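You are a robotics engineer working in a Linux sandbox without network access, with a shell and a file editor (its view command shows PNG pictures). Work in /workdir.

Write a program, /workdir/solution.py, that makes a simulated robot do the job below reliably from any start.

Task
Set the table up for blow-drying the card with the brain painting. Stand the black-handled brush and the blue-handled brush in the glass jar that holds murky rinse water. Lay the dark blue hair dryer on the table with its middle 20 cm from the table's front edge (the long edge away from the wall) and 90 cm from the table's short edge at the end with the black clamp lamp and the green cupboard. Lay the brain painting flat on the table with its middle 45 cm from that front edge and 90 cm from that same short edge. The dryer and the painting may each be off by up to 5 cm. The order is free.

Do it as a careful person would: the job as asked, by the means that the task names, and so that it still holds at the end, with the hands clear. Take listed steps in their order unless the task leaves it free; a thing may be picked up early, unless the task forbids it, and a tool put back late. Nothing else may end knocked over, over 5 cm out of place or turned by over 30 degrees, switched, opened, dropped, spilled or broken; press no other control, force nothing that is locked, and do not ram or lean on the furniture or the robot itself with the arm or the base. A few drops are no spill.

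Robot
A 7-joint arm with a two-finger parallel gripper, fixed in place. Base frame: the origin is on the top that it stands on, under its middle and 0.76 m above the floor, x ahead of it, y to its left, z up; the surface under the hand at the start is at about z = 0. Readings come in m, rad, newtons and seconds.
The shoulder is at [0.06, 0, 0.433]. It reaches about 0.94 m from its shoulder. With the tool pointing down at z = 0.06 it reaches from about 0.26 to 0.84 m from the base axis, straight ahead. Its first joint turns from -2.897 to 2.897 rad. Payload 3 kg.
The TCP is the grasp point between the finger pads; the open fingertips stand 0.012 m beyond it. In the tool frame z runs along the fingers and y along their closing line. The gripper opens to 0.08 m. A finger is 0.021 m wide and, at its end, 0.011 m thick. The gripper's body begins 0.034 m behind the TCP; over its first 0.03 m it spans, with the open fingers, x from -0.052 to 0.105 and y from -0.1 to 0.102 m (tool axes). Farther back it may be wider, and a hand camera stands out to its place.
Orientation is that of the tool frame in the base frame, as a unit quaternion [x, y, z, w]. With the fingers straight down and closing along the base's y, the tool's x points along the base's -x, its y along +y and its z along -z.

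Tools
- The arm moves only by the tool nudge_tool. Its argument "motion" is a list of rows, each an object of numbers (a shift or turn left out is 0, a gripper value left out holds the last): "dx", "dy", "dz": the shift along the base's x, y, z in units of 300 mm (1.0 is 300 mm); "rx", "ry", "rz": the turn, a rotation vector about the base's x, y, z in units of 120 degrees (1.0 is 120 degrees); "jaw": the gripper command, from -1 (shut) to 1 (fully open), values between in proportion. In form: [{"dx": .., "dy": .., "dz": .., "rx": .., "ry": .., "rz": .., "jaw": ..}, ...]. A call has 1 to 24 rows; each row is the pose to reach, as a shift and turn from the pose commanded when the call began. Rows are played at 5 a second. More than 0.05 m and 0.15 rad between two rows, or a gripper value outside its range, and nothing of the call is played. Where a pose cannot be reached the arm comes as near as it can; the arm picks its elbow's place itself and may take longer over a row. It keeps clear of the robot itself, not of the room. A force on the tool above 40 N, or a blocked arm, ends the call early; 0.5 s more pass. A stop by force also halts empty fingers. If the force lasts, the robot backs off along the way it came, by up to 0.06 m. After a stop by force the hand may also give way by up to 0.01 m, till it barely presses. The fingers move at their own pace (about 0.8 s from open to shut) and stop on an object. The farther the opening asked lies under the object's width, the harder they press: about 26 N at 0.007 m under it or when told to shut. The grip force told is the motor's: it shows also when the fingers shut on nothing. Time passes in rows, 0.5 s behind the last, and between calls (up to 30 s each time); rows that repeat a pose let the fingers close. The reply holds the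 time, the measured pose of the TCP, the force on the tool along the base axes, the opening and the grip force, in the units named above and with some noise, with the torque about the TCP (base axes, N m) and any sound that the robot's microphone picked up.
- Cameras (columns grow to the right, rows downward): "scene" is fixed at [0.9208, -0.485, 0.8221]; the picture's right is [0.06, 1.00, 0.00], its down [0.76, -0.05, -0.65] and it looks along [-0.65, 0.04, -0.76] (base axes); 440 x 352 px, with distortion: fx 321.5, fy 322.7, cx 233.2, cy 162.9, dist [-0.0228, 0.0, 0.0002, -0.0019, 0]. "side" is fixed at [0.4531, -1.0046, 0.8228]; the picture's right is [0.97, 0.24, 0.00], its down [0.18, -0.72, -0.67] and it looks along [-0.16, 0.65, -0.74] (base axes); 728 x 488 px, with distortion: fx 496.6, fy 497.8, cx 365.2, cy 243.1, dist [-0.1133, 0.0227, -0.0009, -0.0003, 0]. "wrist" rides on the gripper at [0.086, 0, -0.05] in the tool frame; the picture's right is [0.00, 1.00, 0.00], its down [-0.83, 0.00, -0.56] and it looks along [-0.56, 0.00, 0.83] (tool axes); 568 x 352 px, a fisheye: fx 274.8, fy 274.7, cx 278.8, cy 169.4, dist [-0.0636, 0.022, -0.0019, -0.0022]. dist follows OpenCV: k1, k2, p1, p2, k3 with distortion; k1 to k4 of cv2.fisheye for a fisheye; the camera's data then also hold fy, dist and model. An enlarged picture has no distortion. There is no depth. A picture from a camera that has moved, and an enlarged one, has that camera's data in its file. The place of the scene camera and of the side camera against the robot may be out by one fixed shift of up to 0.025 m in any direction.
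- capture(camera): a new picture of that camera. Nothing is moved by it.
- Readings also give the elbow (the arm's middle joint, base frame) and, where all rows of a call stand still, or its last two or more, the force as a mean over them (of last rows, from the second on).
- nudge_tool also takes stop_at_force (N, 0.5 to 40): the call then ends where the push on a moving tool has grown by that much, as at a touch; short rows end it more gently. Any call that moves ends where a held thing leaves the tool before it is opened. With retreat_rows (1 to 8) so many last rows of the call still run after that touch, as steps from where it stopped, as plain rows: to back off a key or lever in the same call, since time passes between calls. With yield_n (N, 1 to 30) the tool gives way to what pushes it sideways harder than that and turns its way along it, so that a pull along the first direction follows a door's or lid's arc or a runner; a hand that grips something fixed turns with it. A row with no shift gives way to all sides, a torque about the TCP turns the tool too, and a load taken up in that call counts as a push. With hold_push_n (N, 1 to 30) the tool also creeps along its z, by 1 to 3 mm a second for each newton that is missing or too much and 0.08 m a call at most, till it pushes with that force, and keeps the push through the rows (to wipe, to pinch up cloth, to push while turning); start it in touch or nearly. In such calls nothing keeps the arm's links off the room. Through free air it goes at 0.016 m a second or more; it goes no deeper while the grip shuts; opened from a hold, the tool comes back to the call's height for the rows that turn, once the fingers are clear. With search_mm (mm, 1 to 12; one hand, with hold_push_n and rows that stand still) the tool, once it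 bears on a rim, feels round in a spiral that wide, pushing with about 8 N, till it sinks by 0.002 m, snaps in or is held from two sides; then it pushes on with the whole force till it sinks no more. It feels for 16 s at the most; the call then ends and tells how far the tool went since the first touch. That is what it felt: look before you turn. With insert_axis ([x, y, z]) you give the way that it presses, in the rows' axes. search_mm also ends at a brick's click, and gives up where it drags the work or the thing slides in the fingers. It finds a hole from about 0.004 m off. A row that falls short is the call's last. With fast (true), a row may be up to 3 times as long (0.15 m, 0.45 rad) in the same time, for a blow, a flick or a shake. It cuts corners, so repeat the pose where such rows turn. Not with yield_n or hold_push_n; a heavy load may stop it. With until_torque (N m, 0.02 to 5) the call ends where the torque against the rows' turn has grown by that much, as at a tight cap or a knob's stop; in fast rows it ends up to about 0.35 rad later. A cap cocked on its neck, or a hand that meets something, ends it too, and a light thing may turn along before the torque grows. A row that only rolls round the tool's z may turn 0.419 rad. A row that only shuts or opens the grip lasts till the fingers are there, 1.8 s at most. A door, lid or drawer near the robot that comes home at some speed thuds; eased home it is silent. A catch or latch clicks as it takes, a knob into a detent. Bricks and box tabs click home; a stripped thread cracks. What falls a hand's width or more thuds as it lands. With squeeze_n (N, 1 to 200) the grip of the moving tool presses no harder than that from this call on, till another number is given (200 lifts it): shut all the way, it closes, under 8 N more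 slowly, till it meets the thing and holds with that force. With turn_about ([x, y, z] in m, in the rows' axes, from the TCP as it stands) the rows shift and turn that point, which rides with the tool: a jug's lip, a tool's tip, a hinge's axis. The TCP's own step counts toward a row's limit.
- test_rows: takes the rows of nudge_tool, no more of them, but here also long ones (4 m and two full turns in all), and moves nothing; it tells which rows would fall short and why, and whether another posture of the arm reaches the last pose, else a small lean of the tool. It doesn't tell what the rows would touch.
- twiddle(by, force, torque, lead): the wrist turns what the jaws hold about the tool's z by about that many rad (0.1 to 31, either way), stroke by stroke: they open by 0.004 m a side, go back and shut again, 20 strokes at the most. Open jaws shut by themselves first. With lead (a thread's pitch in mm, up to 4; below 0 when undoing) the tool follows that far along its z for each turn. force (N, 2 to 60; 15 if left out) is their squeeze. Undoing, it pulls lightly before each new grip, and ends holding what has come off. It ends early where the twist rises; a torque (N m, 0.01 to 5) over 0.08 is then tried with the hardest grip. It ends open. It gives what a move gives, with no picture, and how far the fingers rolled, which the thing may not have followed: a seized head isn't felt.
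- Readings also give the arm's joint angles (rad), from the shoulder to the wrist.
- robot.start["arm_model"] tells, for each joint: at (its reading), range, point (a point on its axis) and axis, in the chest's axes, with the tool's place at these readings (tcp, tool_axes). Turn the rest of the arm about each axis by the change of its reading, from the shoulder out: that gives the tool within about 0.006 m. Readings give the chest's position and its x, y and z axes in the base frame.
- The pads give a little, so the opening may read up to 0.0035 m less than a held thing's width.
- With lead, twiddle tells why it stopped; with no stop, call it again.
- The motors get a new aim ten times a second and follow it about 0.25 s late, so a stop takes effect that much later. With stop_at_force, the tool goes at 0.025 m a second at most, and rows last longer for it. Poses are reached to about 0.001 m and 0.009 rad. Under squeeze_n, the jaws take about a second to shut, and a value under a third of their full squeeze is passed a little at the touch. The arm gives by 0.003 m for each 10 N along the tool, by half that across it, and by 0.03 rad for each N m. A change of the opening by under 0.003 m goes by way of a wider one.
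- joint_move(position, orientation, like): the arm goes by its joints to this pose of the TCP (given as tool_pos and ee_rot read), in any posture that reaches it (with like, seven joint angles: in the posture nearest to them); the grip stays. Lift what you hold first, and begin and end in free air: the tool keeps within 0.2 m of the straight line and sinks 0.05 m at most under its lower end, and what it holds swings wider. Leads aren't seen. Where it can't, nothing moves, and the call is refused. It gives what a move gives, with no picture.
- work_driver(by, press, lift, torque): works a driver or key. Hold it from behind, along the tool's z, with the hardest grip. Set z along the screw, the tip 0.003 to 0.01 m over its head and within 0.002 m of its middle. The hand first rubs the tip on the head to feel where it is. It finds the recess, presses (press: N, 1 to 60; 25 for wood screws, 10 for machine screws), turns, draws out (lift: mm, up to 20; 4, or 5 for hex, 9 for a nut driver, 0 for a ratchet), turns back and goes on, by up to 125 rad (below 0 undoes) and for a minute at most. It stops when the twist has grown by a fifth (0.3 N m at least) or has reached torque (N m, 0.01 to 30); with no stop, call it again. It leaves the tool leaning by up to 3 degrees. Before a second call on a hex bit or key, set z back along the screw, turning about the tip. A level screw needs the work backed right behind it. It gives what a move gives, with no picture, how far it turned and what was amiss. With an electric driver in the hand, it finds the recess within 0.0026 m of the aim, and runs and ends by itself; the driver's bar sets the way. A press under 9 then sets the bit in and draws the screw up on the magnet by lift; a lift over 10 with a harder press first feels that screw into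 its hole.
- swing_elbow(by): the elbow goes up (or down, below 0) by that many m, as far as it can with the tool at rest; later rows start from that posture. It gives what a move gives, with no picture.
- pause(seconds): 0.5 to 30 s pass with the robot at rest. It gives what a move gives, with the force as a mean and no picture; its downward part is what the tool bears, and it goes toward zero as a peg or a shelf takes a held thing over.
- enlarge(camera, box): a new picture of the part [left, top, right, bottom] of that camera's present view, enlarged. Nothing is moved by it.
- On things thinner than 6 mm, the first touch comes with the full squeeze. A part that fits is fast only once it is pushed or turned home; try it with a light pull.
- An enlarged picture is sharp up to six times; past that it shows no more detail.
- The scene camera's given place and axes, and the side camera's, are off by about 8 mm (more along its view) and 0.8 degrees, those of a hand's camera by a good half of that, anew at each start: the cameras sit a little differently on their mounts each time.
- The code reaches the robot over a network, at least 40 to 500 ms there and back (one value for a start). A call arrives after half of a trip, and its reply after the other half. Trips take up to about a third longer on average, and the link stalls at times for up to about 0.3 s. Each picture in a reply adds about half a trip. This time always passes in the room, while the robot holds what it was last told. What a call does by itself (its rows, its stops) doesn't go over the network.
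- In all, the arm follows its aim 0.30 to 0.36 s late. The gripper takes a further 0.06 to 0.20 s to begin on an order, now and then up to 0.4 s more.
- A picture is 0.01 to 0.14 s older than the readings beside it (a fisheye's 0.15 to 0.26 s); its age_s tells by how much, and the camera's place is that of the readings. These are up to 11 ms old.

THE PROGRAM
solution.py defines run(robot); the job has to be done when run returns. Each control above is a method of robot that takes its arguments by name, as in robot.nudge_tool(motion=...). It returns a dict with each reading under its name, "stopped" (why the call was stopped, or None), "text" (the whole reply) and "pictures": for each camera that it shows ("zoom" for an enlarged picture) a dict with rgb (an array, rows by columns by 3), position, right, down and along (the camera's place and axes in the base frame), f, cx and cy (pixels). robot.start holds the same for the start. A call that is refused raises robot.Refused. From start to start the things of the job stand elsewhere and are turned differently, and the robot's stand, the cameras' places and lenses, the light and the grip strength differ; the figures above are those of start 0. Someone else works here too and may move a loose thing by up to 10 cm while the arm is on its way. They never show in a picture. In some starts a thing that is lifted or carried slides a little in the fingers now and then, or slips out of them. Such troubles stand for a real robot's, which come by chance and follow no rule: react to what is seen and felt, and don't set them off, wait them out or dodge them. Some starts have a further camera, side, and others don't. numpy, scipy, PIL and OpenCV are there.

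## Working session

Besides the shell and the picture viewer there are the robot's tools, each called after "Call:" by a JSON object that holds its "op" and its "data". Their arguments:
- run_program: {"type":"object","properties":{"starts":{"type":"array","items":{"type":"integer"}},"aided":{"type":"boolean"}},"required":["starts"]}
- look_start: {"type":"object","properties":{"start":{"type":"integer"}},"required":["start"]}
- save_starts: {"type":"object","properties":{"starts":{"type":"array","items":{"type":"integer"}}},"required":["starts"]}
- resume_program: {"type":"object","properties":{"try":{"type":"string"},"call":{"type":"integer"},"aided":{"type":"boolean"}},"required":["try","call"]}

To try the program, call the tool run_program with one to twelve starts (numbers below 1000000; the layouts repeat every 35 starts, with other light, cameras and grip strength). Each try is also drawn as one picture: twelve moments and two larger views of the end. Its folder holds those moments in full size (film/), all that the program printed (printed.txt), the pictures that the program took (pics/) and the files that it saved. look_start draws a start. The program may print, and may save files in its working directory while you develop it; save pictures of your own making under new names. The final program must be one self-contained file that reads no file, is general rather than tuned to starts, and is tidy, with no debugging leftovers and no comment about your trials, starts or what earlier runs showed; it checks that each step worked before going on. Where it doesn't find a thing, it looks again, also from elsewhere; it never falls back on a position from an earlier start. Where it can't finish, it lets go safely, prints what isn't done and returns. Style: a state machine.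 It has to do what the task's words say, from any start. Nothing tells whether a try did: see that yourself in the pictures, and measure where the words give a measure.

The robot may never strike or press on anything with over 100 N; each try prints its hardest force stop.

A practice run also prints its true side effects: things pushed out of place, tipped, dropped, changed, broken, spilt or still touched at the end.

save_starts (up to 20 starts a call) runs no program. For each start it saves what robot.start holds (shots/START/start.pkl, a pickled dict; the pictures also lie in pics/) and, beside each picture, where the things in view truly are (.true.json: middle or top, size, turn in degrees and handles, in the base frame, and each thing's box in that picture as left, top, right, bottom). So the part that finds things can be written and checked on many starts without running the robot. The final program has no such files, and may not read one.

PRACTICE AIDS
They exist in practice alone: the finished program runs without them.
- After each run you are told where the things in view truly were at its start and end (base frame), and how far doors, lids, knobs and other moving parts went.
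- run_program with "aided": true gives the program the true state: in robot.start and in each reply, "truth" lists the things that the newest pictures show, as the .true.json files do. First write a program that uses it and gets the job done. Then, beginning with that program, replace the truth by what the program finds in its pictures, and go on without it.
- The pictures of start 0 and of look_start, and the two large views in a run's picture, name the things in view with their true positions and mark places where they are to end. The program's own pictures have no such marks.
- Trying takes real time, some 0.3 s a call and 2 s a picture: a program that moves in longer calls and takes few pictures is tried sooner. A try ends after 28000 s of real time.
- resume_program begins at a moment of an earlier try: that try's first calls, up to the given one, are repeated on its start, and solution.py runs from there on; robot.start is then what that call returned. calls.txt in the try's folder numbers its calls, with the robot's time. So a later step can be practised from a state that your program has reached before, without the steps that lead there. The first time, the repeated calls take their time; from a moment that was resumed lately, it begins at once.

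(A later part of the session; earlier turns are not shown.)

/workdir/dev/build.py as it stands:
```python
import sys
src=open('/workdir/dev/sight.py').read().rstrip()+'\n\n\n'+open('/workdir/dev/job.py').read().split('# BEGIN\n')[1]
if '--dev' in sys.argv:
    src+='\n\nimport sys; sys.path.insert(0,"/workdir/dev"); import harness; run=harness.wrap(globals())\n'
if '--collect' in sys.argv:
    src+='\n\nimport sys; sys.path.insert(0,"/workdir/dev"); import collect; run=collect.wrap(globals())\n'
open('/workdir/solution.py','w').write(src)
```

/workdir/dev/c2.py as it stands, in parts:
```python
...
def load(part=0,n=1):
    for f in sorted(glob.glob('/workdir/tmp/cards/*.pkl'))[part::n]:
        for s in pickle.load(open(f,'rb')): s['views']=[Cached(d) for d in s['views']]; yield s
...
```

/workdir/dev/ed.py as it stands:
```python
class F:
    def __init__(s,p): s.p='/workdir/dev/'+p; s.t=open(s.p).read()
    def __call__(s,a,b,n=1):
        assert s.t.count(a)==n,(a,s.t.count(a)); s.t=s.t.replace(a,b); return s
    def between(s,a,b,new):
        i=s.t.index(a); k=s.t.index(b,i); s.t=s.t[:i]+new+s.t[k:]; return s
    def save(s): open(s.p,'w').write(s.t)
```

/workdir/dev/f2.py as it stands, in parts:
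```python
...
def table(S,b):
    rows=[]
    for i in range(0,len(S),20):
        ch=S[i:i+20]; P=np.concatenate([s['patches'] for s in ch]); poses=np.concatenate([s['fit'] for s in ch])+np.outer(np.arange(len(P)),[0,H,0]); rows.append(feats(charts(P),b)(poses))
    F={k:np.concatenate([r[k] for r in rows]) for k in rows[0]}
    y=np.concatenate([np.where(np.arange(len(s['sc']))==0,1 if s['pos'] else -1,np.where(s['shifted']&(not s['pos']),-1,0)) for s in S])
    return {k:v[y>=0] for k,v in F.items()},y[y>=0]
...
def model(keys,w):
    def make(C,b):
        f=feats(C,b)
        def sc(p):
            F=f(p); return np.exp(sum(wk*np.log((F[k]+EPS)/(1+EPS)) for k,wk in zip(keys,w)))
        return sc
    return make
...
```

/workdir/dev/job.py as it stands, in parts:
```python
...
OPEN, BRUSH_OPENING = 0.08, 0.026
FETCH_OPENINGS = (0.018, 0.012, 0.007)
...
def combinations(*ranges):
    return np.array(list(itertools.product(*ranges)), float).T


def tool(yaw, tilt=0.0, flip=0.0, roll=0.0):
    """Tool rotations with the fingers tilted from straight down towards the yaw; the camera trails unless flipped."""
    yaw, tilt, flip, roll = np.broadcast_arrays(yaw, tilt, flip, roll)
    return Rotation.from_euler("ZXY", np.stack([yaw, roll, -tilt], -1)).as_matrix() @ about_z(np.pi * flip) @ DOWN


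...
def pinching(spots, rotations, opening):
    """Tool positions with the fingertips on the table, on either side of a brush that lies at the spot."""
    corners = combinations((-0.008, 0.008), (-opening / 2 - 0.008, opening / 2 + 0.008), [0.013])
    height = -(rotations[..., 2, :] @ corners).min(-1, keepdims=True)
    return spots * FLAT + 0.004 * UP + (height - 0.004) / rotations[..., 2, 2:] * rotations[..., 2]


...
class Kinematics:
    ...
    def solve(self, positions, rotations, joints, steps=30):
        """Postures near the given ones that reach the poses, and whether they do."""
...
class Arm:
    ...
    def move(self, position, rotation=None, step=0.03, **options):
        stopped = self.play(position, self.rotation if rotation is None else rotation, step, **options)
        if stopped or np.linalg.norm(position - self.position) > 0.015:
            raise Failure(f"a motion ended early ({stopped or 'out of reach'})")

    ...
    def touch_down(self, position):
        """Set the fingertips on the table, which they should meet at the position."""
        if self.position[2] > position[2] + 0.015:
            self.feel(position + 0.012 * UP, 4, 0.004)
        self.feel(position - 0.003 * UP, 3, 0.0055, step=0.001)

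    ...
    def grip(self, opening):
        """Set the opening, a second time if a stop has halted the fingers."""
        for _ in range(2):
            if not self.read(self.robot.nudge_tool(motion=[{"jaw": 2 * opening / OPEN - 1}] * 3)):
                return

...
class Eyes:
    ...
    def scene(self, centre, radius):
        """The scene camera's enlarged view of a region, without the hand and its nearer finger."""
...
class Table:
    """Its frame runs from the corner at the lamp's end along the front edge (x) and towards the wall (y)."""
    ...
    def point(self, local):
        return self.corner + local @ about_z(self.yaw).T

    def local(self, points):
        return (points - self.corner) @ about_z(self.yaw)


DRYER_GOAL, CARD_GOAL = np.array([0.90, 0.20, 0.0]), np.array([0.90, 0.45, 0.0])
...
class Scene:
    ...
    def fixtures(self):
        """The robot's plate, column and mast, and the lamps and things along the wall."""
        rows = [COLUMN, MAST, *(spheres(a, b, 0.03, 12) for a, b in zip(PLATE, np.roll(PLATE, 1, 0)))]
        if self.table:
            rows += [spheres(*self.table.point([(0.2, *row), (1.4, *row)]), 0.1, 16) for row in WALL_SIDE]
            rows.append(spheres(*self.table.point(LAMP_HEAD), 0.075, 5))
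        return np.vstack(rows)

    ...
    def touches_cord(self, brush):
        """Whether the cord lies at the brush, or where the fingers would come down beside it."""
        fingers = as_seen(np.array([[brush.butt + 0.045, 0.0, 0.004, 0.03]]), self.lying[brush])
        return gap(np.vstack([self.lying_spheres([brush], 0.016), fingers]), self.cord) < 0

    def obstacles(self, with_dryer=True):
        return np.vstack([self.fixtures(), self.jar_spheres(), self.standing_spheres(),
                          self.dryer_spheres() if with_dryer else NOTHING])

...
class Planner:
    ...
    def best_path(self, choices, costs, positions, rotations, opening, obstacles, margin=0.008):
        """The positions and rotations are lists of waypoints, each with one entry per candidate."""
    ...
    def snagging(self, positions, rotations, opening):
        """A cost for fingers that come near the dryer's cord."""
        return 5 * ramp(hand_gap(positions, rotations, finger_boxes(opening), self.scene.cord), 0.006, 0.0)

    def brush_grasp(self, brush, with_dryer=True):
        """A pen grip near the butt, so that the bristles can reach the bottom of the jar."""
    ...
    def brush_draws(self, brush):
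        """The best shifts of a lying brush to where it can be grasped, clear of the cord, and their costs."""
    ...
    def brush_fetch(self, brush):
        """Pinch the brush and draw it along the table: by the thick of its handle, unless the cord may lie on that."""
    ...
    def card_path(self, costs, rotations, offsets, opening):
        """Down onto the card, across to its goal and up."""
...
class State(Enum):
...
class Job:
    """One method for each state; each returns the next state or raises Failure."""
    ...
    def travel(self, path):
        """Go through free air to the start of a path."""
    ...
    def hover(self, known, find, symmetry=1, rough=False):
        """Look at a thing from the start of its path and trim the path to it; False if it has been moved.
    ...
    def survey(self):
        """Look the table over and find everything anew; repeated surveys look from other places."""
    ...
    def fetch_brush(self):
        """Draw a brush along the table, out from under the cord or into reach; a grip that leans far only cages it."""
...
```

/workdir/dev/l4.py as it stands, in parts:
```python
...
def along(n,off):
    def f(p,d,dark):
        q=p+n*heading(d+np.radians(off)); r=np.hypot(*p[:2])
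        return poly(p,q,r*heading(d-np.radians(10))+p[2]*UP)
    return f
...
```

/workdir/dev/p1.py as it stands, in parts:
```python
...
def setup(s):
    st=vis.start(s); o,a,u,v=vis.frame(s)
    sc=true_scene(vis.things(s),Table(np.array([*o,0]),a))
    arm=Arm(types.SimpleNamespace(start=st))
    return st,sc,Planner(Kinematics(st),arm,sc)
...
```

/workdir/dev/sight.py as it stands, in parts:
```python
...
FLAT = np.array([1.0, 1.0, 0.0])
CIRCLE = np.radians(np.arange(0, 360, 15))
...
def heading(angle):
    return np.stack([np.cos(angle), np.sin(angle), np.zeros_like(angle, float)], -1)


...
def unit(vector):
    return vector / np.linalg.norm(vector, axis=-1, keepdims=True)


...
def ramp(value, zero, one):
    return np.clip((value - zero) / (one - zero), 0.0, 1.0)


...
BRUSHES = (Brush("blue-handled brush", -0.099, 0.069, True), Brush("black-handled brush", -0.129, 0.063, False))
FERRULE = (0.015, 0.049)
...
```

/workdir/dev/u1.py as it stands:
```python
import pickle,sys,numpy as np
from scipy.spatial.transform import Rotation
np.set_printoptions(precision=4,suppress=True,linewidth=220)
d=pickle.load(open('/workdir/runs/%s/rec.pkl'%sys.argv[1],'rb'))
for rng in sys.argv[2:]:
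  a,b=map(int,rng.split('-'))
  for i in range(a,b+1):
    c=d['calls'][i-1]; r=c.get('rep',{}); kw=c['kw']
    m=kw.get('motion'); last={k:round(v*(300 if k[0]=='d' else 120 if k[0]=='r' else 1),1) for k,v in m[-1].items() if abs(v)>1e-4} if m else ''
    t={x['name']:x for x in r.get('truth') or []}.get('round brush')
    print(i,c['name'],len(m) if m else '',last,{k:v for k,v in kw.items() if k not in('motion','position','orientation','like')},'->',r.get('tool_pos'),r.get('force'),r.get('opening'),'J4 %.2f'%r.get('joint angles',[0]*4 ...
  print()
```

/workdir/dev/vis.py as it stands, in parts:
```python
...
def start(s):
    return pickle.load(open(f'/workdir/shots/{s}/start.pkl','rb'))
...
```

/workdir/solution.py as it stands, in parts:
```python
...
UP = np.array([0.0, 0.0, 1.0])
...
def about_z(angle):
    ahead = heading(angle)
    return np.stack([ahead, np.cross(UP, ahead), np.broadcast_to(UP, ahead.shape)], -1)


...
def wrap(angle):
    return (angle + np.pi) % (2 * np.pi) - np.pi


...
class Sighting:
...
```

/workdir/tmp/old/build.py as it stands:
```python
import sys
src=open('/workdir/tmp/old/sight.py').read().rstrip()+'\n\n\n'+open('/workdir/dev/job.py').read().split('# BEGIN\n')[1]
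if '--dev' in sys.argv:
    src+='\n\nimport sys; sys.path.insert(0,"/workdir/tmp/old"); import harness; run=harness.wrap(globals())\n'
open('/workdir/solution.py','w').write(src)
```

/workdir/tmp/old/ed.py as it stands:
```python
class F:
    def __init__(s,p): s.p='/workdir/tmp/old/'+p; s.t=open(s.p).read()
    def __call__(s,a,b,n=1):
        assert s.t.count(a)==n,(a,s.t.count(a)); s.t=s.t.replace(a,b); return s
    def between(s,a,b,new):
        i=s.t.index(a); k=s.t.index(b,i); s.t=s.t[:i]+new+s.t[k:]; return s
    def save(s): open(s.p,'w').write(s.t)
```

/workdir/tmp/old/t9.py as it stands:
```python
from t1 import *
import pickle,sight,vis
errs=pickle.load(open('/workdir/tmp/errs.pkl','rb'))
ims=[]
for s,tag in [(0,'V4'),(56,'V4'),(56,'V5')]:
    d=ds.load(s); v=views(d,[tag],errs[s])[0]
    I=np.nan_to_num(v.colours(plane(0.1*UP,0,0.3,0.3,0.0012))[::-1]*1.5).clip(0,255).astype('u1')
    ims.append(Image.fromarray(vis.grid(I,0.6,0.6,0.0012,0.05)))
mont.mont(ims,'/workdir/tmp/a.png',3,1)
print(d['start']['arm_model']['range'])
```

```bash
cd /workdir/dev; python3 - <<'E'
from ed import F
f=F('job.py')
f('''def looking_over(positions, rotations):''','''def caging(spots, rotations, opening):
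    """Tool positions for a pinch that narrows in steps; of two leaning fingers, the upper one keeps its place."""
    towards_upper_finger = np.clip(4 * rotations[..., 2, 1:2], -1, 1) * rotations[..., 1]
    return pinching(spots + (FETCH_OPENINGS[0] - opening) / 2 * towards_upper_finger, rotations, opening)


def looking_over(positions, rotations):''')
f('grasps = pinching(seen.place + along[:, None] * heading(seen.yaw), rotations, FETCH_OPENINGS[0])','grasps = caging(seen.place + along[:, None] * heading(seen.yaw), rotations, FETCH_OPENINGS[-1])')
f('''        towards_upper_finger = np.clip(4 * arm.rotation[2, 1], -1, 1) * arm.rotation[:, 1]
        for opening in FETCH_OPENINGS:
            spot = seen.place + along * heading(seen.yaw) + (FETCH_OPENINGS[0] - opening) / 2 * towards_upper_finger
            arm.grip(opening)
            arm.touch_down(pinching(spot, arm.rotation, opening))
''','''        for opening in FETCH_OPENINGS:
            arm.grip(opening)
            arm.touch_down(caging(seen.place + along * heading(seen.yaw), arm.rotation, opening))
''')
f('''        return (3 * (0.3 - room).clip(0).sum(1) + 3 * (-0.8 - joints[:, 1]).clip(0) + 2 * (0.8 - joints[:, 3]).clip(0)
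                + 0.3 * np.abs(joints[:, 2]))''','''        stretch = np.interp(joints[:, 3], (0.47, 0.64, 0.8), (8.0, 0.3, 0.0))
        return 3 * (0.3 - room).clip(0).sum(1) + 3 * (-0.8 - joints[:, 1]).clip(0) + stretch + 0.3 * np.abs(joints[:, 2])''')
f.save()
E
awk 'length>120{print FILENAME": "FNR}' job.py sight.py
cat > u3.py <<'E'
from p1 import *
s=int(sys.argv[1]); st,sc,P=setup(s); b=BRUSHES[0]; base=sc.lying[b].place.copy(); out=unit((base-P.kinematics.pivots[0])*FLAT)
sc.lying.pop(BRUSHES[1])
for d in np.arange(-0.05,0.035,0.005):
    sc.lying[b].place=base+d*out; g=P.brush_grasp(b); p=g or P.brush_fetch(b)
    if not p: print('%.3f'%d,None); continue
    k=-1 if g else 2
    j,ok=P.kinematics.solve(p.positions[k][None],p.rotations[k][None],p.joints[None])
    print('%.3f'%d,'grasp' if g else 'fetch',p.choice,'J4 %.2f'%j[0,3],ok)
E
python3 u3.py 30 & python3 u3.py 31 > ../tmp/o31.txt; wait; echo; cat ../tmp/o31.txt
```

```text
job.py: 149
-0.050 grasp [1.   0.17 0.   0.06] J4 0.65 [ True]
-0.045 grasp [1.   0.17 0.26 0.04] J4 0.71 [ True]
-0.040 grasp [1.   0.31 0.26 0.04] J4 0.65 [ True]
-0.035 grasp [1.   0.31 0.26 0.07] J4 0.55 [ True]
-0.030 fetch [1.   1.   0.   0.17 0.  ] J4 0.84 [ True]
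-0.025 fetch [1.   1.   0.   0.17 0.  ] J4 0.76 [ True]
-0.020 fetch [0.   1.   0.   0.17 0.  ] J4 0.64 [ True]
-0.015 fetch [0.   1.   0.   0.24 0.  ] J4 0.75 [ True]
-0.010 fetch [0.   1.   0.   0.24 0.  ] J4 0.63 [ True]
-0.005 fetch [0.   1.   0.   0.31 0.  ] J4 0.74 [ True]
-0.000 fetch [1.   1.   0.   0.31 0.  ] J4 0.62 [ True]
0.005 None
0.010 None
0.015 None
0.020 None
0.025 None
0.030 None

-0.050 grasp [1.   0.17 0.   0.04] J4 0.90 [ True]
-0.045 grasp [1.   0.17 0.   0.04] J4 0.84 [ True]
-0.040 grasp [1.   0.17 0.   0.04] J4 0.76 [ True]
-0.035 grasp [1.   0.17 0.   0.04] J4 0.65 [ True]
-0.030 grasp [0.   0.   0.   0.04] J4 0.70 [ True]
-0.025 grasp [ 0.    0.17 -0.26  0.06] J4 0.67 [ True]
-0.020 grasp [ 0.    0.17 -0.26  0.07] J4 0.60 [ True]
-0.015 fetch [ 1.    0.    0.   -0.17  0.  ] J4 0.98 [ True]
-0.010 fetch [ 0.    0.    0.   -0.17  0.  ] J4 0.92 [ True]
-0.005 fetch [ 1.    0.    0.   -0.17  0.  ] J4 0.86 [ True]
-0.000 fetch [ 0.    0.    0.   -0.17  0.  ] J4 0.78 [ True]
0.005 fetch [ 0.    0.    0.   -0.17  0.  ] J4 0.69 [ True]
0.010 fetch [ 0.    0.    0.   -0.24  0.  ] J4 0.77 [ True]
0.015 fetch [ 1.    0.    0.   -0.24  0.  ] J4 0.67 [ True]
0.020 fetch [ 0.    0.    0.   -0.31  0.  ] J4 0.77 [ True]
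0.025 fetch [ 0.    0.    0.   -0.31  0.  ] J4 0.66 [ True]
0.030 fetch [ 0.    0.   -0.17 -0.31  0.  ] J4 0.53 [ True]
```

```bash
cd /workdir/dev; cat t9.py | head -60; cat collect.py | head -50; sed -n '100,113p' ../runs/062_start485/calls.txt | tr '\n' ';'; python3 u1.py 062_start485 104-118 | cut -c1-250
```

```text
import sys,pickle,numpy as np
from job import *
np.set_printoptions(precision=3,suppress=True,linewidth=220)
d=pickle.load(open(f'../runs/{sys.argv[1]}/rec.pkl','rb')); names=sys.argv[4].split(',')
for i in range(int(sys.argv[2]),int(sys.argv[3])+1):
    c=d['calls'][i-1]; r=c['rep']
    if 'ee_rot' not in r: print(i,c['name'],[(t['name'],t['centre'],t.get('yaw')) for t in r.get('truth') or [] if any(n in t['name'] for n in names)]); continue
    R=Rotation.from_quat(r['ee_rot']).as_matrix()
    print(i,c['name'][:7],'%.1f'%r['clock'],r['tool_pos'],'z',R[:,2].round(2),'x',R[:,0].round(2),r['force'],'%.3f'%r['opening'],np.round(r['joint angles'],2),(r.get('stopped') or '')[:40],r.get('sound',''))
    for t in r.get('truth') or []:
        if any(n in t['name'] for n in names): print('       ',t['name'],t['centre'],t.get('yaw'))
"""development only: gathers calibrated views with the truth"""
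import pickle, numpy as np, cv2, traceback, harness
NAMES={'blue-handled brush':'round brush','black-handled brush':'flat brush'}
def wrap(G):
    from types import SimpleNamespace
    g=SimpleNamespace(**G)
    def run(robot):
        rec=harness.Rec(robot); rec.file=open('log.txt','w'); job=g.Job(rec); sc=job.scene; arm=job.arm
        rng=np.random.default_rng(int(abs(robot.start['pictures']['wrist']['f'])*1000))
        for k in range(3):
            try: job.find_table(); break
            except g.Failure as e: print(e); job.failures+=1
        T=sc.table
        def pack(v):
            return dict(lens=dict(v.lens,rgb=cv2.imencode('.png',v.lens['rgb'])[1]),place=v.place,axes=v.axes,mask=cv2.imencode('.png',np.isnan(v.rgb[...,0]).astype('u1'))[1],truth=dict(rec.truth))
        def sync():
            t=rec.truth; c=lambda n:np.array(t[n]['centre'])*g.FLAT
            if 'rinse water jar' in t: sc.jar=g.Sighting(c('rinse water jar'),0,1)
            if 'hair dryer' in t:
                y=np.radians(t['hair dryer']['yaw']); sc.dryer=g.Sighting(c('hair dryer')+g.about_z(y)@[0,0.071,0],y,1)
            if 'brain painting' in t:
                k=np.array(t['brain painting']['corners']); sc.card=g.Sighting(c('brain painting'),np.arctan2(*(k[1]-k[0])[1::-1]),1)
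            for b in g.BRUSHES:
                n=NAMES[b.name]
                if n in t:
                    y=np.radians(t[n]['yaw']); sc.lying[b]=g.Sighting(c(n)-(b.tip+b.butt)/2*g.heading(y),y,1)
        def stage(name,sets):
            groups={}
            def attempt(f):
                try: f()
                except (g.Failure,rec.Refused) as e: print(name,e)
            for s in sets:
                wide,close=[],[]
                for spot in g.SURVEY_SPOTS[s]:
                    def f():
                        if job.face(T.point([*spot,0])): wide.append(pack(job.eyes.wrist())); close.append(pack(job.eyes.wrist(zoom=True)))
                    attempt(f)
                groups['wide%d'%s],groups['close%d'%s]=wide,close
                sync()
            for key,seen,plan in [(b.name[:4],sc.lying[b],lambda b=b:job.planner.brush_grasp(b) or job.planner.brush_fetch(b)) for b in sc.lying]+([('card',sc.card,job.planner.card_slide)] if sc.card else []):
                def f():
                    if job.face(seen.place): groups['look_'+key]=[pack(job.eyes.wrist()),pack(job.eyes.wrist(zoom=True))]
                    job.travel(plan()); groups['hover_'+key]=[pack(job.eyes.wrist())]
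                attempt(f)
            sync()
            pickle.dump(dict(table=(T.corner,T.yaw),groups=groups),open('stage_%s.pkl'%name,'wb'))
        def shift(b,region):
            sync(); path=job.planner.brush_grasp(b)
            if not path: return
            old=sc.lying[b]
100 210.9 s joint_move;101 212.4 s pause;102 212.9 s enlarge;103 215.9 s joint_move;104 217.8 s joint_move;105 219.4 s pause;106 219.9 s enlarge;107 226.5 s joint_move;108 228.2 s joint_move;109 229.9 s joint_move;110 231.7 s joint_move;111 233.2 s pause;112 233.7 s capture;113 236.2 s nudge_tool;104 joint_move   {} -> [0.1353, -0.5752, 0.3179] [0.8, -0.2, 0.6] 0.0802 J4 1.95  |  [0.323, -0.776, 0.004]
105 pause   {'seconds': 0.5} -> [0.1354, -0.5752, 0.3178] [0.5, -0.2, -0.1] 0.0802 J4 1.95  |  [0.323, -0.776, 0.004]
106 enlarge   {'camera': 'wrist', 'box': [127, 18, 429, 293]} -> None None None J4 0.00  |  [0.323, -0.776, 0.004]
107 joint_move   {} -> [0.1719, -0.6492, 0.3365] [-0.2, 0.0, -1.1] 0.0802 J4 1.68  |  [0.323, -0.776, 0.004]
108 joint_move   {} -> [0.2094, -0.7103, 0.305] [-0.5, 0.2, 0.3] 0.0802 J4 1.47  |  [0.323, -0.776, 0.004]
109 joint_move   {} -> [0.2451, -0.7582, 0.2481] [0.1, 0.5, 0.2] 0.0802 J4 1.26  |  [0.323, -0.776, 0.004]
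110 joint_move   {} -> [0.2746, -0.7898, 0.1469] [-0.2, -0.2, -0.4] 0.0802 J4 1.03  |  [0.323, -0.776, 0.004]
111 pause   {'seconds': 0.5} -> [0.2748, -0.7899, 0.1471] [-0.7, 0.6, 0.2] 0.0802 J4 1.03  |  [0.323, -0.776, 0.004]
112 capture   {'camera': 'wrist'} -> None None None J4 0.00  |  [0.323, -0.776, 0.004]
113 nudge_tool 4 {'dx': 49.5, 'dy': 17.6, 'dz': -0.4, 'rx': -0.0, 'ry': 0.1, 'rz': -0.8} {} -> [0.3252, -0.7719, 0.1472] [-0.6, 1.2, 0.5] 0.0802 J4 1.05  |  [0.323, -0.776, 0.004]
114 nudge_tool 3 {'jaw': -0.6} {} -> [0.325, -0.7719, 0.1469] [-0.4, 0.3, 0.0] 0.0181 J4 1.05  |  [0.323, -0.776, 0.004]
115 nudge_tool 12 {'dx': -0.7, 'dy': -0.5, 'dz': -118.2} {'stop_at_force': 4} -> [0.3242, -0.7725, 0.0285] [0.2, 0.0, -0.8] 0.0181 J4 0.62  |  [0.323, -0.776, 0.004]
116 nudge_tool 17 {'dx': 0.1, 'dy': 0.1, 'dz': -14.8} {'stop_at_force': 3} -> [0.3232, -0.7715, 0.0172] [0.2, -0.6, 0.0] 0.0181 J4 0.48  | clock: 248.5 [0.323, -0.776, 0.004]
117 nudge_tool 3 {'dz': 1.0} {} -> [0.3232, -0.7713, 0.018] [0.6, -0.3, 0.0] 0.0181 J4 0.54  |  [0.323, -0.776, 0.004]
118 nudge_tool 3 {'jaw': -0.7} {} -> [0.3232, -0.7713, 0.018] [0.5, -0.2, 0.1] 0.0119 J4 0.54  |  [0.323, -0.776, 0.004]
```

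```bash
cd /workdir/dev; cat > raketest.py <<'E'
import pickle
def run(robot):
    np.set_printoptions(precision=3,suppress=True,linewidth=200)
    d=pickle.load(open('/workdir/runs/062_start485/rec.pkl','rb'))
    import types
    robot.start=dict(d['start'],**robot.pause(seconds=0.5)); robot.start['pictures']=d['start']['pictures']
    job=Job(robot); arm=job.arm; sc=job.scene; P=job.planner; b=BRUSHES[0]
    sc.table=Table(np.array([0.265,-0.654,0])-about_z(np.radians(-45.))@[0.8,0.125,0],np.radians(-45.))
    sc.jar=Sighting(np.array([0.154,-0.592,0]),0,1); sc.standing={BRUSHES[1]:np.array([[0.14,-0.57,0.01],[0.18,-0.64,0.17]])}
    def truth():
        t={x['name']:x for x in robot.capture(camera='scene')['truth']}['round brush']; return np.array(t['centre']),np.radians(t['yaw'])
    def rake(tilt,dist,sign=1,opening=0.04,flips=(0,1)):
        c,y=truth(); n=heading(y+np.pi/2); n=n*np.sign(n@(c-P.kinematics.pivots[0]))*sign; yaw=np.arctan2(n[1],n[0])
        flip,=ch=combinations(flips); R=tool(yaw,np.radians(tilt),flip)
        s=pinching(c*FLAT+0.02*n,R,opening); e=s-(dist+0.01)*n
        p=P.best_path(ch,0*flip,[s+0.13*UP,s,e,e+0.13*UP],[R]*4,opening,sc.obstacles())
        if not p: print('no path',tilt); return
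        job.travel(p); arm.grip(opening); arm.touch_down(p.positions[1]); print('tilt',tilt,p.choice,'down',arm.position-p.positions[1],'J4 %.2f'%arm.joints[3],truth()[0]-c)
        for k in range(1):
            arm.move(arm.position-(dist+0.01)*n,step=0.005,hold_push_n=3); c2,y2=truth()
            print('   moved along %.3f across %.3f turned %.0f z %.3f; tcp-brush'%((c-c2)@n,(c2-c)@heading(y),np.degrees(wrap(y2-y)),c2[2]),(arm.position-c2)@n,arm.position[2]-p.positions[1,2],robot.pause(seconds=0.5)['force'])
        arm.move(arm.position+0.01*n+0.01*UP,step=0.01); arm.move(arm.position+0.12*UP,step=0.02); c3,y3=truth(); print('   after',c3-c2,np.degrees(y3-y2))
    for a in ((30,0.05),(0,0.05,-1),(36,0.05),(0,0.05,-1),(25,0.05),(0,0.05,-1),(42,0.05)):
        try: rake(*a)
        except Failure as e: print(a,e); arm.move(arm.position*FLAT+0.15*UP)
E
python3 - <<'E'
from ed import F
F('job.py')('''        stretch = np.interp(joints[:, 3], (0.47, 0.64, 0.8), (8.0, 0.3, 0.0))
        return 3 * (0.3 - room).clip(0).sum(1) + 3 * (-0.8 - joints[:, 1]).clip(0) + stretch + 0.3 * np.abs(joints[:, 2])''','''        return (3 * (0.3 - room).clip(0).sum(1) + 3 * (-0.8 - joints[:, 1]).clip(0)
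                + np.interp(joints[:, 3], (0.47, 0.64, 0.8), (8.0, 0.3, 0.0)) + 0.3 * np.abs(joints[:, 2]))''').save()
E
python3 build.py; cp ../solution.py ../tmp/sol_v14a.py; cat raketest.py >> ../solution.py
```

```text
(no output)
```

Call:
{"op": "resume_program", "data": {"try": "062_start485", "call": 106, "aided": true}}

```text
start 485: the program ran to its end; ended at 299 s after 39 calls; force stops 2, the hardest at 40 N; side effects: none; picture: runs/063_start485/film.png
truly, at the start (base frame, m): flat brush middle [0.349, -0.446, 0.004], turned -96.0 degrees; rinse water jar middle [0.154, -0.592, 0.053], turned -98.0 degrees; round brush middle [0.323, -0.776, 0.004], turned -161.0 degrees; hair dryer middle [0.572, -0.546, 0.046], turned 47.0 degrees; work table front strip top [0.265, -0.654, 0.0], turned -45.0 degrees; brain painting middle [0.553, -0.32, 0.001]; paint-stained table middle top [0.439, -0.368, 0.0], turned -45.0 degrees; black lamp head middle [0.442, -0.039, 0.422], turned to -0.0 degrees (shut -25.0, open 40.0)
truly, at the end (base frame, m): flat brush middle [0.161, -0.607, 0.086], turned 119.0 degrees; rinse water jar middle [0.154, -0.592, 0.053], turned -98.0 degrees; round brush middle [0.292, -0.69, 0.004], turned -158.0 degrees; hair dryer middle [0.572, -0.546, 0.046], turned 47.0 degrees; work table front strip top [0.265, -0.654, 0.0], turned -45.0 degrees; brain painting middle [0.553, -0.32, 0.001]; paint-stained table middle top [0.439, -0.368, 0.0], turned -45.0 degrees; cool shot button middle [0.584, -0.514, 0.031], slid to -0.0 (shut 0.0, open 0.004); dryer speed switch middle [0.619, -0.515, 0.045], slid to -0.0 (shut 0.0, open 0.016); dryer heat switch middle [0.636, -0.525, 0.041], slid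 to 0.016 (shut 0.0, open 0.016); dryer filter lid middle [0.596, -0.415, 0.047], turned to -0.0 degrees (shut 0.0, open 110.0)
truly, parts that move: black lamp head turns from -25 (shut) to 40 (open) degrees: -0 at the start, -0 to -0 on the way, -0 at the end; dryer filter lid turns from 0 (shut) to 110 (open) degrees: -0 at the start, -0 to -0 on the way, -0 at the end; cool shot button slides from 0 (shut) to 4 (open) mm: -0 at the start, -0 to -0 on the way, -0 at the end; dryer speed switch slides from 0 (shut) to 16 (open) mm: -0 at the start, -0 to -0 on the way, -0 at the end; dryer heat switch slides from 0 (shut) to 16 (open) mm: 16 at the start, 16 to 16 on the way, 16 at the end; white lamp head turns from -25 (shut) to 40 (open) degrees: -0 at the start, -0 to -0 on the way, -0 at the end
tilt 30 [1.] down [-0.     0.     0.001] J4 0.77 [0. 0. 0.]
   moved along 0.043 across -0.000 turned 1 z 0.004; tcp-brush 0.010757458373821804 0.0003416697508022981 [3.8, -8.3, 13.9]
(30, 0.05) a motion ended early (stopped in row 4: the force on the tool passed its limit at 40 N (the readings are from after the stop); the commanded pose is now the measured one)
no path 0
no path 36
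no path 0
tilt 25 [1.] down [ 0. -0.  0.] J4 1.15 [0. 0. 0.]
   moved along 0.049 across 0.000 turned 0 z 0.004; tcp-brush 0.012858240889648112 0.00033705267459795303 [2.7, -5.7, 11.7]
   after [0. 0. 0.] 0.0
tilt 0 [0.] down [-0.    -0.001 -0.001] J4 1.32 [0. 0. 0.]
(0, 0.05, -1) a motion ended early (stopped in row 3: the force on the tool passed its limit at 40 N (the readings are from after the stop); the commanded pose is now the measured one)
no path 42
```

```bash
cd /workdir/dev; cp job.py ../tmp/job_v14a.py; python3 - <<'E'
from ed import F
f=F('job.py')
f.between('def caging(','def looking_over','')
f('''OPEN, BRUSH_OPENING = 0.08, 0.026
FETCH_OPENINGS = (0.018, 0.012, 0.007)
PINCH_ROLL = np.radians(15)
LIMB_RADIUS, EASY_REACH = 0.07, 0.78
''','''OPEN, RAKE_OPENING, BRUSH_OPENING, FETCH_OPENING = 0.08, 0.04, 0.026, 0.016
LIMB_RADIUS, EASY_REACH, STRAIGHTEST_ELBOW = 0.07, 0.78, 0.6
''')
f('''        self.low, self.high = np.array(model["range"]).T
''','''        self.low, self.high = np.array(model["range"]).T
        self.low[3] = STRAIGHTEST_ELBOW
''')
f.between('        """A cost for being near a joint\'s limit','    def limbs','''        """A cost for being near a joint's limit, leaning back or swung aside."""
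        room = np.minimum(joints - self.low, self.high - joints)
        return 3 * (0.3 - room).clip(0).sum(1) + 3 * (-0.8 - joints[:, 1]).clip(0) + 0.3 * np.abs(joints[:, 2])

''')
f('def brush_draws(self, brush):','def brush_draws(self, brush, ways):')
f('combinations(CIRCLE[::2], (0.05, 0.09, 0.13, 0.17))','combinations(ways, (0.05, 0.09, 0.13, 0.17))')
f.between('    def brush_fetch(self, brush):','    def insertion','''    def brush_fetch(self, brush):
        """Pinch the brush and draw it along the table: by the thick of its handle, unless the cord may lie on that."""
        seen = self.scene.lying[brush]
        draw_costs, draws = self.brush_draws(brush, CIRCLE[::2])
        if not len(draws):
            return None
        draw, flip, tilt, along = combinations(range(len(draws)), (0, 1), np.radians([0, -10, 10, -20, 20, -35, 35]),
                                               (0.0, -0.015, 0.03, -0.045, brush.butt + 0.04, brush.butt + 0.02))
        rotations = tool(seen.yaw, tilt, flip)
        grasps = pinching(seen.place + along[:, None] * heading(seen.yaw), rotations, FETCH_OPENING)
        costs = (draw_costs[draw.astype(int)] + 2 * np.abs(tilt) + 15 * np.abs(along)
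                 + 1.5 * (along < FERRULE[0]) * self.scene.touches_cord(brush))
        return self.table_path(costs, looking_over(grasps, rotations), grasps, draws[draw.astype(int)], rotations,
                               FETCH_OPENING)

    def brush_rake(self, brush):
        """Set the leaning fingertips down beyond a brush that lies across the edge of the reach, and draw it in."""
        seen = self.scene.lying[brush]
        draw_costs, draws = self.brush_draws(brush, np.radians([90, -90]))
        if not len(draws):
            return None
        draw, flip, tilt = combinations(range(len(draws)), (0, 1), np.radians([10, 15, 20, 25, 30, 35]))
        shifts = draws[draw.astype(int)]
        rotations = tool(np.arctan2(-shifts[:, 1], -shifts[:, 0]), tilt, flip)
        middle = seen.place + (brush.butt + brush.tip) / 2 * heading(seen.yaw)
        starts = pinching(middle - 0.02 * unit(shifts), rotations, RAKE_OPENING)
        return self.table_path(draw_costs[draw.astype(int)] + 3 * tilt, starts + 0.18 * UP, starts,
                               shifts + 0.008 * unit(shifts), rotations, RAKE_OPENING)

    def table_path(self, costs, lookouts, starts, shifts, rotations, opening):
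        """From a lookout down to the table, along it and up."""
        track = np.linspace(starts, starts + shifts, 4)
        return self.best_path(np.full((1, len(costs)), opening), costs + self.snagging(starts, rotations, opening),
                              [lookouts, starts + 0.13 * UP, *track, track[-1] + 0.13 * UP], [rotations] * 7,
                              max(opening, BRUSH_OPENING), self.scene.obstacles())

''')
f.between('    def card_path(','class State','''    def card_path(self, costs, rotations, offsets, opening):
        place = self.scene.card.place
        starts = pinching(place + offsets, rotations, opening) + 0.001 * UP
        shift = self.scene.table.point(CARD_GOAL) - place
        return self.table_path(costs, starts + 0.14 * UP, starts, shift, rotations, opening)


''')
f('''                                     (planner.brush_grasp, State.GRASP_BRUSH, at_cord)):''','''                                     (planner.brush_grasp, State.GRASP_BRUSH, at_cord),
                                     (planner.brush_rake, State.FETCH_BRUSH, lying)):''')
f.between('    def fetch_brush(self):','        self.survey()\n        if np.linalg.norm(self.scene.lying.get','''    def fetch_brush(self):
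        """Draw a brush along the table, out from under the cord or into reach; the fingers pinch or rake it."""
        arm, path, seen = self.arm, self.path, self.scene.lying[self.brush]
        if not self.hover(seen, partial(find_brush, brush=self.brush)):
            return State.CHOOSE
        opening, = path.choice
        arm.move(path.positions[1], path.rotations[1])
        arm.grip(opening)
        arm.touch_down(path.positions[2])
        arm.move(arm.position + 0.002 * UP)
        if opening == FETCH_OPENING:
            arm.grip(0.003)
            arm.move(arm.position + 0.002 * UP)
        arm.move(arm.position + path.positions[-2] - path.positions[2], step=0.008)
        arm.grip(opening)
        arm.move(path.positions[-1], step=0.015)
        arm.grip(OPEN)
''')
f('''        arm.grip(*path.choice)
        arm.touch_down(path.positions[1])''','''        arm.grip(*path.choice)
        arm.touch_down(path.positions[2])''')
f('"the hand met something on its way"','"the hand has stopped short of its aim"')
f.save()
f=F('p1.py')
f("p=P.brush_fetch(b)","p=P.brush_fetch(b) or P.brush_rake(b)")
f("sh=p.positions[4]-p.positions[2]","sh=p.positions[-2]-p.positions[2]")
f("'FETCH %s %s t%d r%d x%d;'%(b.name[:4],np.round((sh@about_z(sc.table.yaw))[:2]*100),np.degrees(p.choice[2]),np.degrees(p.choice[3]),p.choice[4]*1000)","'FETCH %s %s lean%d o%d;'%(b.name[:4],np.round((sh@about_z(sc.table.yaw))[:2]*100),np.degrees(np.arccos(min(1,-p.rotations[0][2,2]))),p.choice[0]*1000)")
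f.save()
E
awk 'length>120{print FILENAME": "FNR}' job.py sight.py; grep -n "roll" job.py
cat > u3.py <<'E'
from p1 import *
s=int(sys.argv[1]); st,sc,P=setup(s); b=BRUSHES[0]; base=sc.lying[b].place.copy(); y0=sc.lying[b].yaw; out=unit((base-P.kinematics.pivots[0])*FLAT)
sc.lying.pop(BRUSHES[1]); mid=base-0.015*heading(y0)
for dy in map(float,sys.argv[2:]):
  row=[]
  for d in np.arange(-0.05,0.045,0.01):
    y=y0+np.radians(dy); sc.lying[b]=Sighting(mid+d*out+0.015*heading(y),y,1); g=P.brush_grasp(b); p=g or P.brush_fetch(b) or P.brush_rake(b)
    if not p: row.append('   -    '); continue
    k=-1 if g else 2
    j,ok=P.kinematics.solve(p.positions[k][None],p.rotations[k][None],p.joints[None])
    row.append('%s%2d %.2f'%('g' if g else 'p' if p.choice[0]<0.02 else 'R',round(np.degrees(np.arccos(min(1,-p.rotations[0][2,2])))),j[0,3]))
  print('%4d'%dy,' | '.join(row),flush=True)
E
time (python3 u3.py 30 0 10 20 35 60 90 & python3 u3.py 30 -10 -20 -35 -60 -90 180 > ../tmp/o31.txt; wait); cat ../tmp/o31.txt
```

```text
32:def tool(yaw, tilt=0.0, flip=0.0, roll=0.0):
34:    yaw, tilt, flip, roll = np.broadcast_arrays(yaw, tilt, flip, roll)
35:    return Rotation.from_euler("ZXY", np.stack([yaw, roll, -tilt], -1)).as_matrix() @ about_z(np.pi * flip) @ DOWN
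301:        rows = [COLUMN, MAST, *(spheres(a, b, 0.03, 12) for a, b in zip(PLATE, np.roll(PLATE, 1, 0)))]
579:        along, flip, tilt, roll = combinations(
581:        rotations = tool(seen.yaw, tilt, flip, roll)
588:        return (3 * np.abs(roll) - tilt + 100 * (back - 0.007).clip(0))[fit], positions[fit], rotations[fit]
   0 g10 0.66 | g10 0.66 | R15 0.79 | R20 0.81 | R25 0.81 | R30 0.76 | R35 0.66 |    -     |    -     |    -    
  10 g10 0.86 | g10 0.69 | g10 0.66 | R20 0.80 |    -     |    -     |    -     |    -     |    -     |    -    
  20 g10 1.00 | g10 0.89 | g10 0.78 | g10 0.74 | g18 0.75 |    -     |    -     |    -     |    -     |    -    
  35 g10 1.15 | g10 1.07 | g10 0.97 | g10 0.91 | g10 0.77 | g18 0.78 | g18 0.79 |    -     |    -     |    -    
  60 g10 1.31 | g10 1.24 | g10 1.17 | g10 1.09 | g10 0.99 | g10 0.88 | g10 0.85 | g18 0.94 | g18 0.81 | g18 0.73
  90 g10 1.37 | g10 1.31 | g10 1.24 | g10 1.17 | g10 1.08 | g10 0.99 | g10 0.88 | g10 0.86 | g18 0.98 | g18 0.86
 -10 g10 0.66 | p10 0.66 | R20 0.94 | R25 0.93 | R30 0.90 | R30 0.75 | R35 0.66 |    -     |    -     |    -    
 -20 p10 0.91 | p10 0.79 | p20 0.72 | p20 0.66 | R30 0.88 | R35 0.81 | R35 0.66 |    -     |    -     |    -    
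 -35 p 0 0.86 | p10 0.94 | p10 0.81 | p10 0.89 | p20 0.66 | p20 0.75 |    -     |    -     |    -     |    -    
 -60 p 0 0.92 | p 0 0.77 | p10 0.99 | p10 0.87 | p20 1.00 |    -     |    -     |    -     |    -     |    -    
 -90 p 0 0.94 | p 0 0.81 | p10 0.89 | p10 0.95 | p10 0.82 | p20 0.81 |    -     |    -     |    -     |    -    
 180 g10 0.66 | g10 0.66 | R20 0.94 | R25 0.93 | R25 0.81 |    -     | R35 0.66 |    -     |    -     |    -    
real	2m0.512s
user	3m15.866s
sys	0m3.491s
```

```bash
cd /workdir/dev; cat > u4.py <<'E'
from p1 import *
st,sc,P=setup(30); b=BRUSHES[0]; base=sc.lying[b].place.copy(); y0=sc.lying[b].yaw; out=unit((base-P.kinematics.pivots[0])*FLAT)
sc.lying.pop(BRUSHES[1]); mid=base-0.015*heading(y0)
for dy,d in ((0,0.01),(0,0.02),(10,-0.01),(10,0),(20,0),(180,0),(-35,0.01),(-60,0),(-90,0.01)):
    y=y0+np.radians(dy); seen=sc.lying[b]=Sighting(mid+d*out+0.015*heading(y),y,1)
    print(dy,d,'ends',sc.table.local(seen.place+np.outer([b.butt,b.tip],heading(y)))[:,:2].ravel(),'all',len(P.brush_draws(b,CIRCLE[::2])[1]),'rake',np.linalg.norm(P.brush_draws(b,np.radians([90,-90]))[1],axis=1),end=' ')
    o=P.scene.obstacles; P.scene.obstacles=sc.fixtures; print('without things',bool(P.brush_fetch(b)),bool(P.brush_rake(b))); P.scene.obstacles=o
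print(sc.table.local(sc.jar.place))
E
python3 u4.py
```

```text
0 0.01 ends [ 0.97  0.15  0.9  -0.  ] all 5 rake [0.13 0.17 0.09] without things False True
0 0.02 ends [ 0.98  0.15  0.91 -0.  ] all 5 rake [0.13 0.17 0.09] without things False False
10 -0.01 ends [0.94 0.17 0.9  0.  ] all 7 rake [0.13] without things False True
10 0 ends [ 0.95  0.16  0.9  -0.  ] all 6 rake [0.13] without things False True
20 0 ends [ 0.94  0.16  0.92 -0.  ] all 5 rake [] without things False False
180 0 ends [0.89 0.   0.96 0.16] all 5 rake [] without things False True
-35 0.01 ends [1.01 0.12 0.86 0.03] all 5 rake [] without things True False
-60 0 ends [1.01 0.09 0.84 0.07] all 3 rake [] without things True False
-90 0.01 ends [1.01 0.04 0.86 0.11] all 3 rake [] without things True False
[0.68 0.09 0.  ]
```

```bash
cd /workdir/dev; python3 - <<'E'
from ed import F
f=F('job.py')
f('''        across = scene.table.local(swept[:, -1, :, :3])[..., 1]
        free = ((room[:, 1:].min(1) > np.minimum(0.0, room[:, 0])) & (slack[:, -1] > 0.01)
                & (across.min(1) > 0.03) & (across.max(1) < 0.55))
''','''        across = scene.table.local(swept[..., :3])[..., 1]
        from_edge = across.min(2)
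        free = ((room[:, 1:].min(1) > np.minimum(0.0, room[:, 0])) & (slack[:, -1] > 0.01)
                & (from_edge[:, -1] > np.minimum(0.03, from_edge[:, 0] - 0.005)) & (across[:, -1].max(1) < 0.55))
''')
f('''ramp(slack[:, -1], 0.03, 0.01)
                 + 3 * ramp(slack[:, 1:], 0.005, 0.0).mean(1) * np.abs(np.sin(way)))''','''ramp(slack[:, -1], 0.03, 0.01)
                 + 3 * ramp(slack[:, 1:], 0.005, 0.0).mean(1) * np.abs(np.sin(way)) + ramp(from_edge[:, -1], 0.03, 0.0))''')
f('self.brush_draws(brush, np.radians([90, -90]))','self.brush_draws(brush, np.radians([70, 90, 110, -70, -90, -110]))')
f('''        rotations = tool(np.arctan2(-shifts[:, 1], -shifts[:, 0]), tilt, flip)
        middle = seen.place + (brush.butt + brush.tip) / 2 * heading(seen.yaw)
        starts = pinching(middle - 0.02 * unit(shifts), rotations, RAKE_OPENING)
        return self.table_path(draw_costs[draw.astype(int)] + 3 * tilt, starts + 0.18 * UP, starts,
                               shifts + 0.008 * unit(shifts), rotations, RAKE_OPENING)
''','''        beyond = seen.yaw - np.copysign(np.pi / 2, shifts @ heading(seen.yaw + np.pi / 2))
        rotations = tool(beyond, tilt, flip)
        middle = seen.place + (brush.butt + brush.tip) / 2 * heading(seen.yaw)
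        starts = pinching(middle + 0.018 * heading(beyond), rotations, RAKE_OPENING)
        costs = draw_costs[draw.astype(int)] + 3 * tilt + np.abs(unit(shifts) @ heading(seen.yaw))
        return self.table_path(costs, starts + 0.18 * UP, starts, shifts + 0.006 * unit(shifts), rotations, RAKE_OPENING)
''')
f.save()
E
awk 'length>120{print FILENAME": "FNR}' job.py sight.py
time (python3 u3.py 30 0 10 20 35  & python3 u3.py 30 -10 -20 -35 180 > ../tmp/o31.txt; wait); cat ../tmp/o31.txt
```

```text
job.py: 547
   0 g10 0.66 | g10 0.66 | R15 0.82 | R20 0.84 | R25 0.83 | R30 0.80 | R35 0.71 |    -     |    -     |    -    
  10 g10 0.86 | g10 0.69 | g10 0.66 | R20 0.83 | R25 0.83 | R25 0.66 | R35 0.70 |    -     |    -     |    -    
  20 g10 1.00 | g10 0.89 | g10 0.78 | g10 0.74 | g18 0.75 |    -     |    -     |    -     |    -     |    -    
  35 g10 1.15 | g10 1.07 | g10 0.97 | g10 0.91 | g10 0.77 | g18 0.78 | g18 0.79 | p35 0.75 |    -     |    -    
 -10 g10 0.66 | p10 0.66 | R20 0.96 | R25 0.95 | R25 0.83 | R30 0.79 | R35 0.68 |    -     |    -     |    -    
 -20 p10 0.91 | p10 0.79 | p20 0.72 | p20 0.66 | R30 0.90 | R35 0.84 | R35 0.66 |    -     |    -     |    -    
 -35 p 0 0.86 | p10 0.94 | p10 0.81 | p10 0.89 | p20 0.66 | p20 0.75 |    -     |    -     |    -     |    -    
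 180 g10 0.66 | g10 0.66 | R20 0.96 | R25 0.96 | R25 0.83 | R30 0.80 | R35 0.71 |    -     |    -     |    -    
real	2m18.616s
user	3m48.585s
sys	0m9.356s
```

```bash
cd /workdir/dev; python3 - <<'E'
from ed import F
f=F('job.py')
f('''        return self.table_path(costs, starts + 0.18 * UP, starts, shifts + 0.006 * unit(shifts), rotations, RAKE_OPENING)''','''        return self.table_path(costs, starts + 0.18 * UP, starts, shifts, rotations, RAKE_OPENING)''').save()
f=F('raketest.py')
f.between('    def rake(','zzz' if 0 else '    for a in','''    def rake(tilt,dist,off=0.018,way=0,sign=1,opening=0.04,flips=(0,1)):
        c,y=truth(); n=heading(y+np.pi/2); n=n*np.sign(n@(c-P.kinematics.pivots[0]))*sign; yaw=np.arctan2(n[1],n[0])
        flip,=ch=combinations(flips); R=tool(yaw,np.radians(tilt),flip); w=-heading(yaw+np.radians(way))
        s=pinching(c*FLAT+off*n,R,opening); e=s+dist*w
        p=P.best_path(ch,0*flip,[s+0.13*UP,s,e,e+0.13*UP],[R]*4,opening,sc.fixtures())
        if not p: print('no path',tilt); return
        job.travel(p); arm.grip(opening); arm.touch_down(p.positions[1]); print('tilt',tilt,off,way,p.choice,'down',1000*(arm.position-p.positions[1]),'J4 %.2f'%arm.joints[3],1000*(truth()[0]-c),robot.pause(seconds=0.5)['force'])
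        arm.move(arm.position+0.002*UP)
        for k in range(2):
            arm.move(arm.position+dist/2*w,step=0.008); c2,y2=truth()
            print('   moved along %.3f across %.3f turned %.0f z %.3f; tcp-brush %.4f height %.4f'%((c-c2)@n,(c2-c)@heading(y),np.degrees(wrap(y2-y)),c2[2],(arm.position-c2)@n,arm.position[2]-p.positions[1,2]),robot.pause(seconds=0.5)['force'])
        arm.move(arm.position+0.12*UP,step=0.015); c3,y3=truth(); print('   after',c3-c2,np.degrees(y3-y2))
''')
f('((30,0.05),(0,0.05,-1),(36,0.05),(0,0.05,-1),(25,0.05),(0,0.05,-1),(42,0.05))','((35,0.03,0.015),(0,0.035,0.02,0,-1),(35,0.04,0.012,20),(0,0.045,0.02,0,-1),(30,0.04,0.015,-20),(0,0.045,0.02,0,-1),(25,0.08,0.018,20))')
f.save()
E
python3 build.py; cp ../solution.py ../tmp/sol_v14a.py; cat raketest.py >> ../solution.py
```

```text
(no output)
```

Call:
{"op": "resume_program", "data": {"try": "062_start485", "call": 106, "aided": true}}

```text
start 485: the program ran to its end; ended at 408 s after 96 calls; force stops 2, the hardest at 40 N; side effects: flat brush is still touched; picture: runs/064_start485/film.png
truly, at the start (base frame, m): flat brush middle [0.349, -0.446, 0.004], turned -96.0 degrees; rinse water jar middle [0.154, -0.592, 0.053], turned -98.0 degrees; round brush middle [0.323, -0.776, 0.004], turned -161.0 degrees; hair dryer middle [0.572, -0.546, 0.046], turned 47.0 degrees; work table front strip top [0.265, -0.654, 0.0], turned -45.0 degrees; brain painting middle [0.553, -0.32, 0.001]; paint-stained table middle top [0.439, -0.368, 0.0], turned -45.0 degrees; black lamp head middle [0.442, -0.039, 0.422], turned to -0.0 degrees (shut -25.0, open 40.0)
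truly, at the end (base frame, m): flat brush middle [0.136, -0.585, 0.092], turned 141.0 degrees; rinse water jar middle [0.13, -0.582, 0.053], turned -79.0 degrees; round brush middle [0.272, -0.652, 0.004], turned -161.0 degrees; hair dryer middle [0.572, -0.546, 0.046], turned 47.0 degrees; work table front strip top [0.265, -0.654, 0.0], turned -45.0 degrees; brain painting middle [0.553, -0.32, 0.001]; paint-stained table middle top [0.439, -0.368, 0.0], turned -45.0 degrees; cool shot button middle [0.584, -0.514, 0.031], slid to -0.0 (shut 0.0, open 0.004); dryer speed switch middle [0.619, -0.515, 0.045], slid to -0.0 (shut 0.0, open 0.016); dryer heat switch middle [0.636, -0.525, 0.041], slid to 0.016 (shut 0.0, open 0.016); dryer filter lid middle [0.596, -0.415, 0.047], turned to -0.0 degrees (shut 0.0, open 110.0)
truly, parts that move: black lamp head turns from -25 (shut) to 40 (open) degrees: -0 at the start, -0 to -0 on the way, -0 at the end; cool shot button slides from 0 (shut) to 4 (open) mm: -0 at the start, -0 to -0 on the way, -0 at the end; dryer speed switch slides from 0 (shut) to 16 (open) mm: -0 at the start, -0 to -0 on the way, -0 at the end; dryer heat switch slides from 0 (shut) to 16 (open) mm: 16 at the start, 16 to 16 on the way, 16 at the end; dryer filter lid turns from 0 (shut) to 110 (open) degrees: -0 at the start, -0 to -0 on the way, -0 at the end
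tilt 35 0.015 0 [1.] down [0.278 0.143 0.662] J4 0.90 [-1.  2.  0.] [-0.6, -0.3, -0.7]
   moved along 0.017 across 0.000 turned 0 z 0.004; tcp-brush 0.0090 height 0.0022 [0.0, 0.2, -0.7]
   moved along 0.034 across -0.000 turned 0 z 0.004; tcp-brush 0.0108 height 0.0029 [0.3, 0.3, -0.3]
   after [0. 0. 0.] 0.0
no path 0
tilt 35 0.012 20 [1.] down [1.855 0.106 0.762] J4 1.22 [-3.  5.  0.] [-0.3, 1.1, 0.6]
   moved along 0.023 across 0.003 turned 0 z 0.004; tcp-brush 0.0094 height 0.0027 [0.4, 1.0, 0.0]
   moved along 0.040 across 0.004 turned 0 z 0.004; tcp-brush 0.0071 height 0.0032 [-0.6, 0.0, 0.2]
   after [0. 0. 0.] 0.0
tilt 0 0.02 0 [0.] down [ 0.911 -0.71  -0.9  ] J4 1.18 [0. 0. 0.] [-0.5, -0.6, 2.9]
(0, 0.045, 0.02, 0, -1) a motion ended early (stopped in row 4: the force on the tool passed its limit at 40 N (the readings are from after the stop); the commanded pose is now the measured one)
tilt 30 0.015 -20 [1.] down [ 0.833 -1.263  0.542] J4 1.36 [0. 0. 0.] [-0.4, 0.0, 0.3]
   moved along 0.021 across -0.001 turned -1 z 0.004; tcp-brush 0.0116 height 0.0017 [-1.1, -0.1, 1.0]
   moved along 0.037 across -0.002 turned 0 z 0.004; tcp-brush 0.0101 height 0.0014 [-0.3, -0.4, -0.2]
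   after [0. 0. 0.] 0.0
tilt 0 0.02 0 [0.] down [-0.189  0.19  -0.9  ] J4 1.38 [0. 0. 0.] [0.1, 0.7, 0.0]
   moved along 0.019 across 0.000 turned 0 z 0.004; tcp-brush 0.0164 height 0.0008 [0.5, 0.6, 0.0]
   moved along 0.040 across 0.001 turned 0 z 0.004; tcp-brush 0.0153 height 0.0005 [0.4, 0.3, 0.1]
   after [0. 0. 0.] 0.0
tilt 25 0.018 20 [1.] down [ 0.634 -0.302  0.337] J4 1.29 [0. 0. 0.] [0.3, -0.3, 0.0]
   moved along 0.035 across 0.003 turned 0 z 0.004; tcp-brush 0.0100 height 0.0027 [-0.8, -0.7, 0.3]
   moved along 0.072 across 0.005 turned 0 z 0.004; tcp-brush 0.0098 height 0.0028 [0.7, -0.8, 0.0]
   after [0. 0. 0.] 0.0
```

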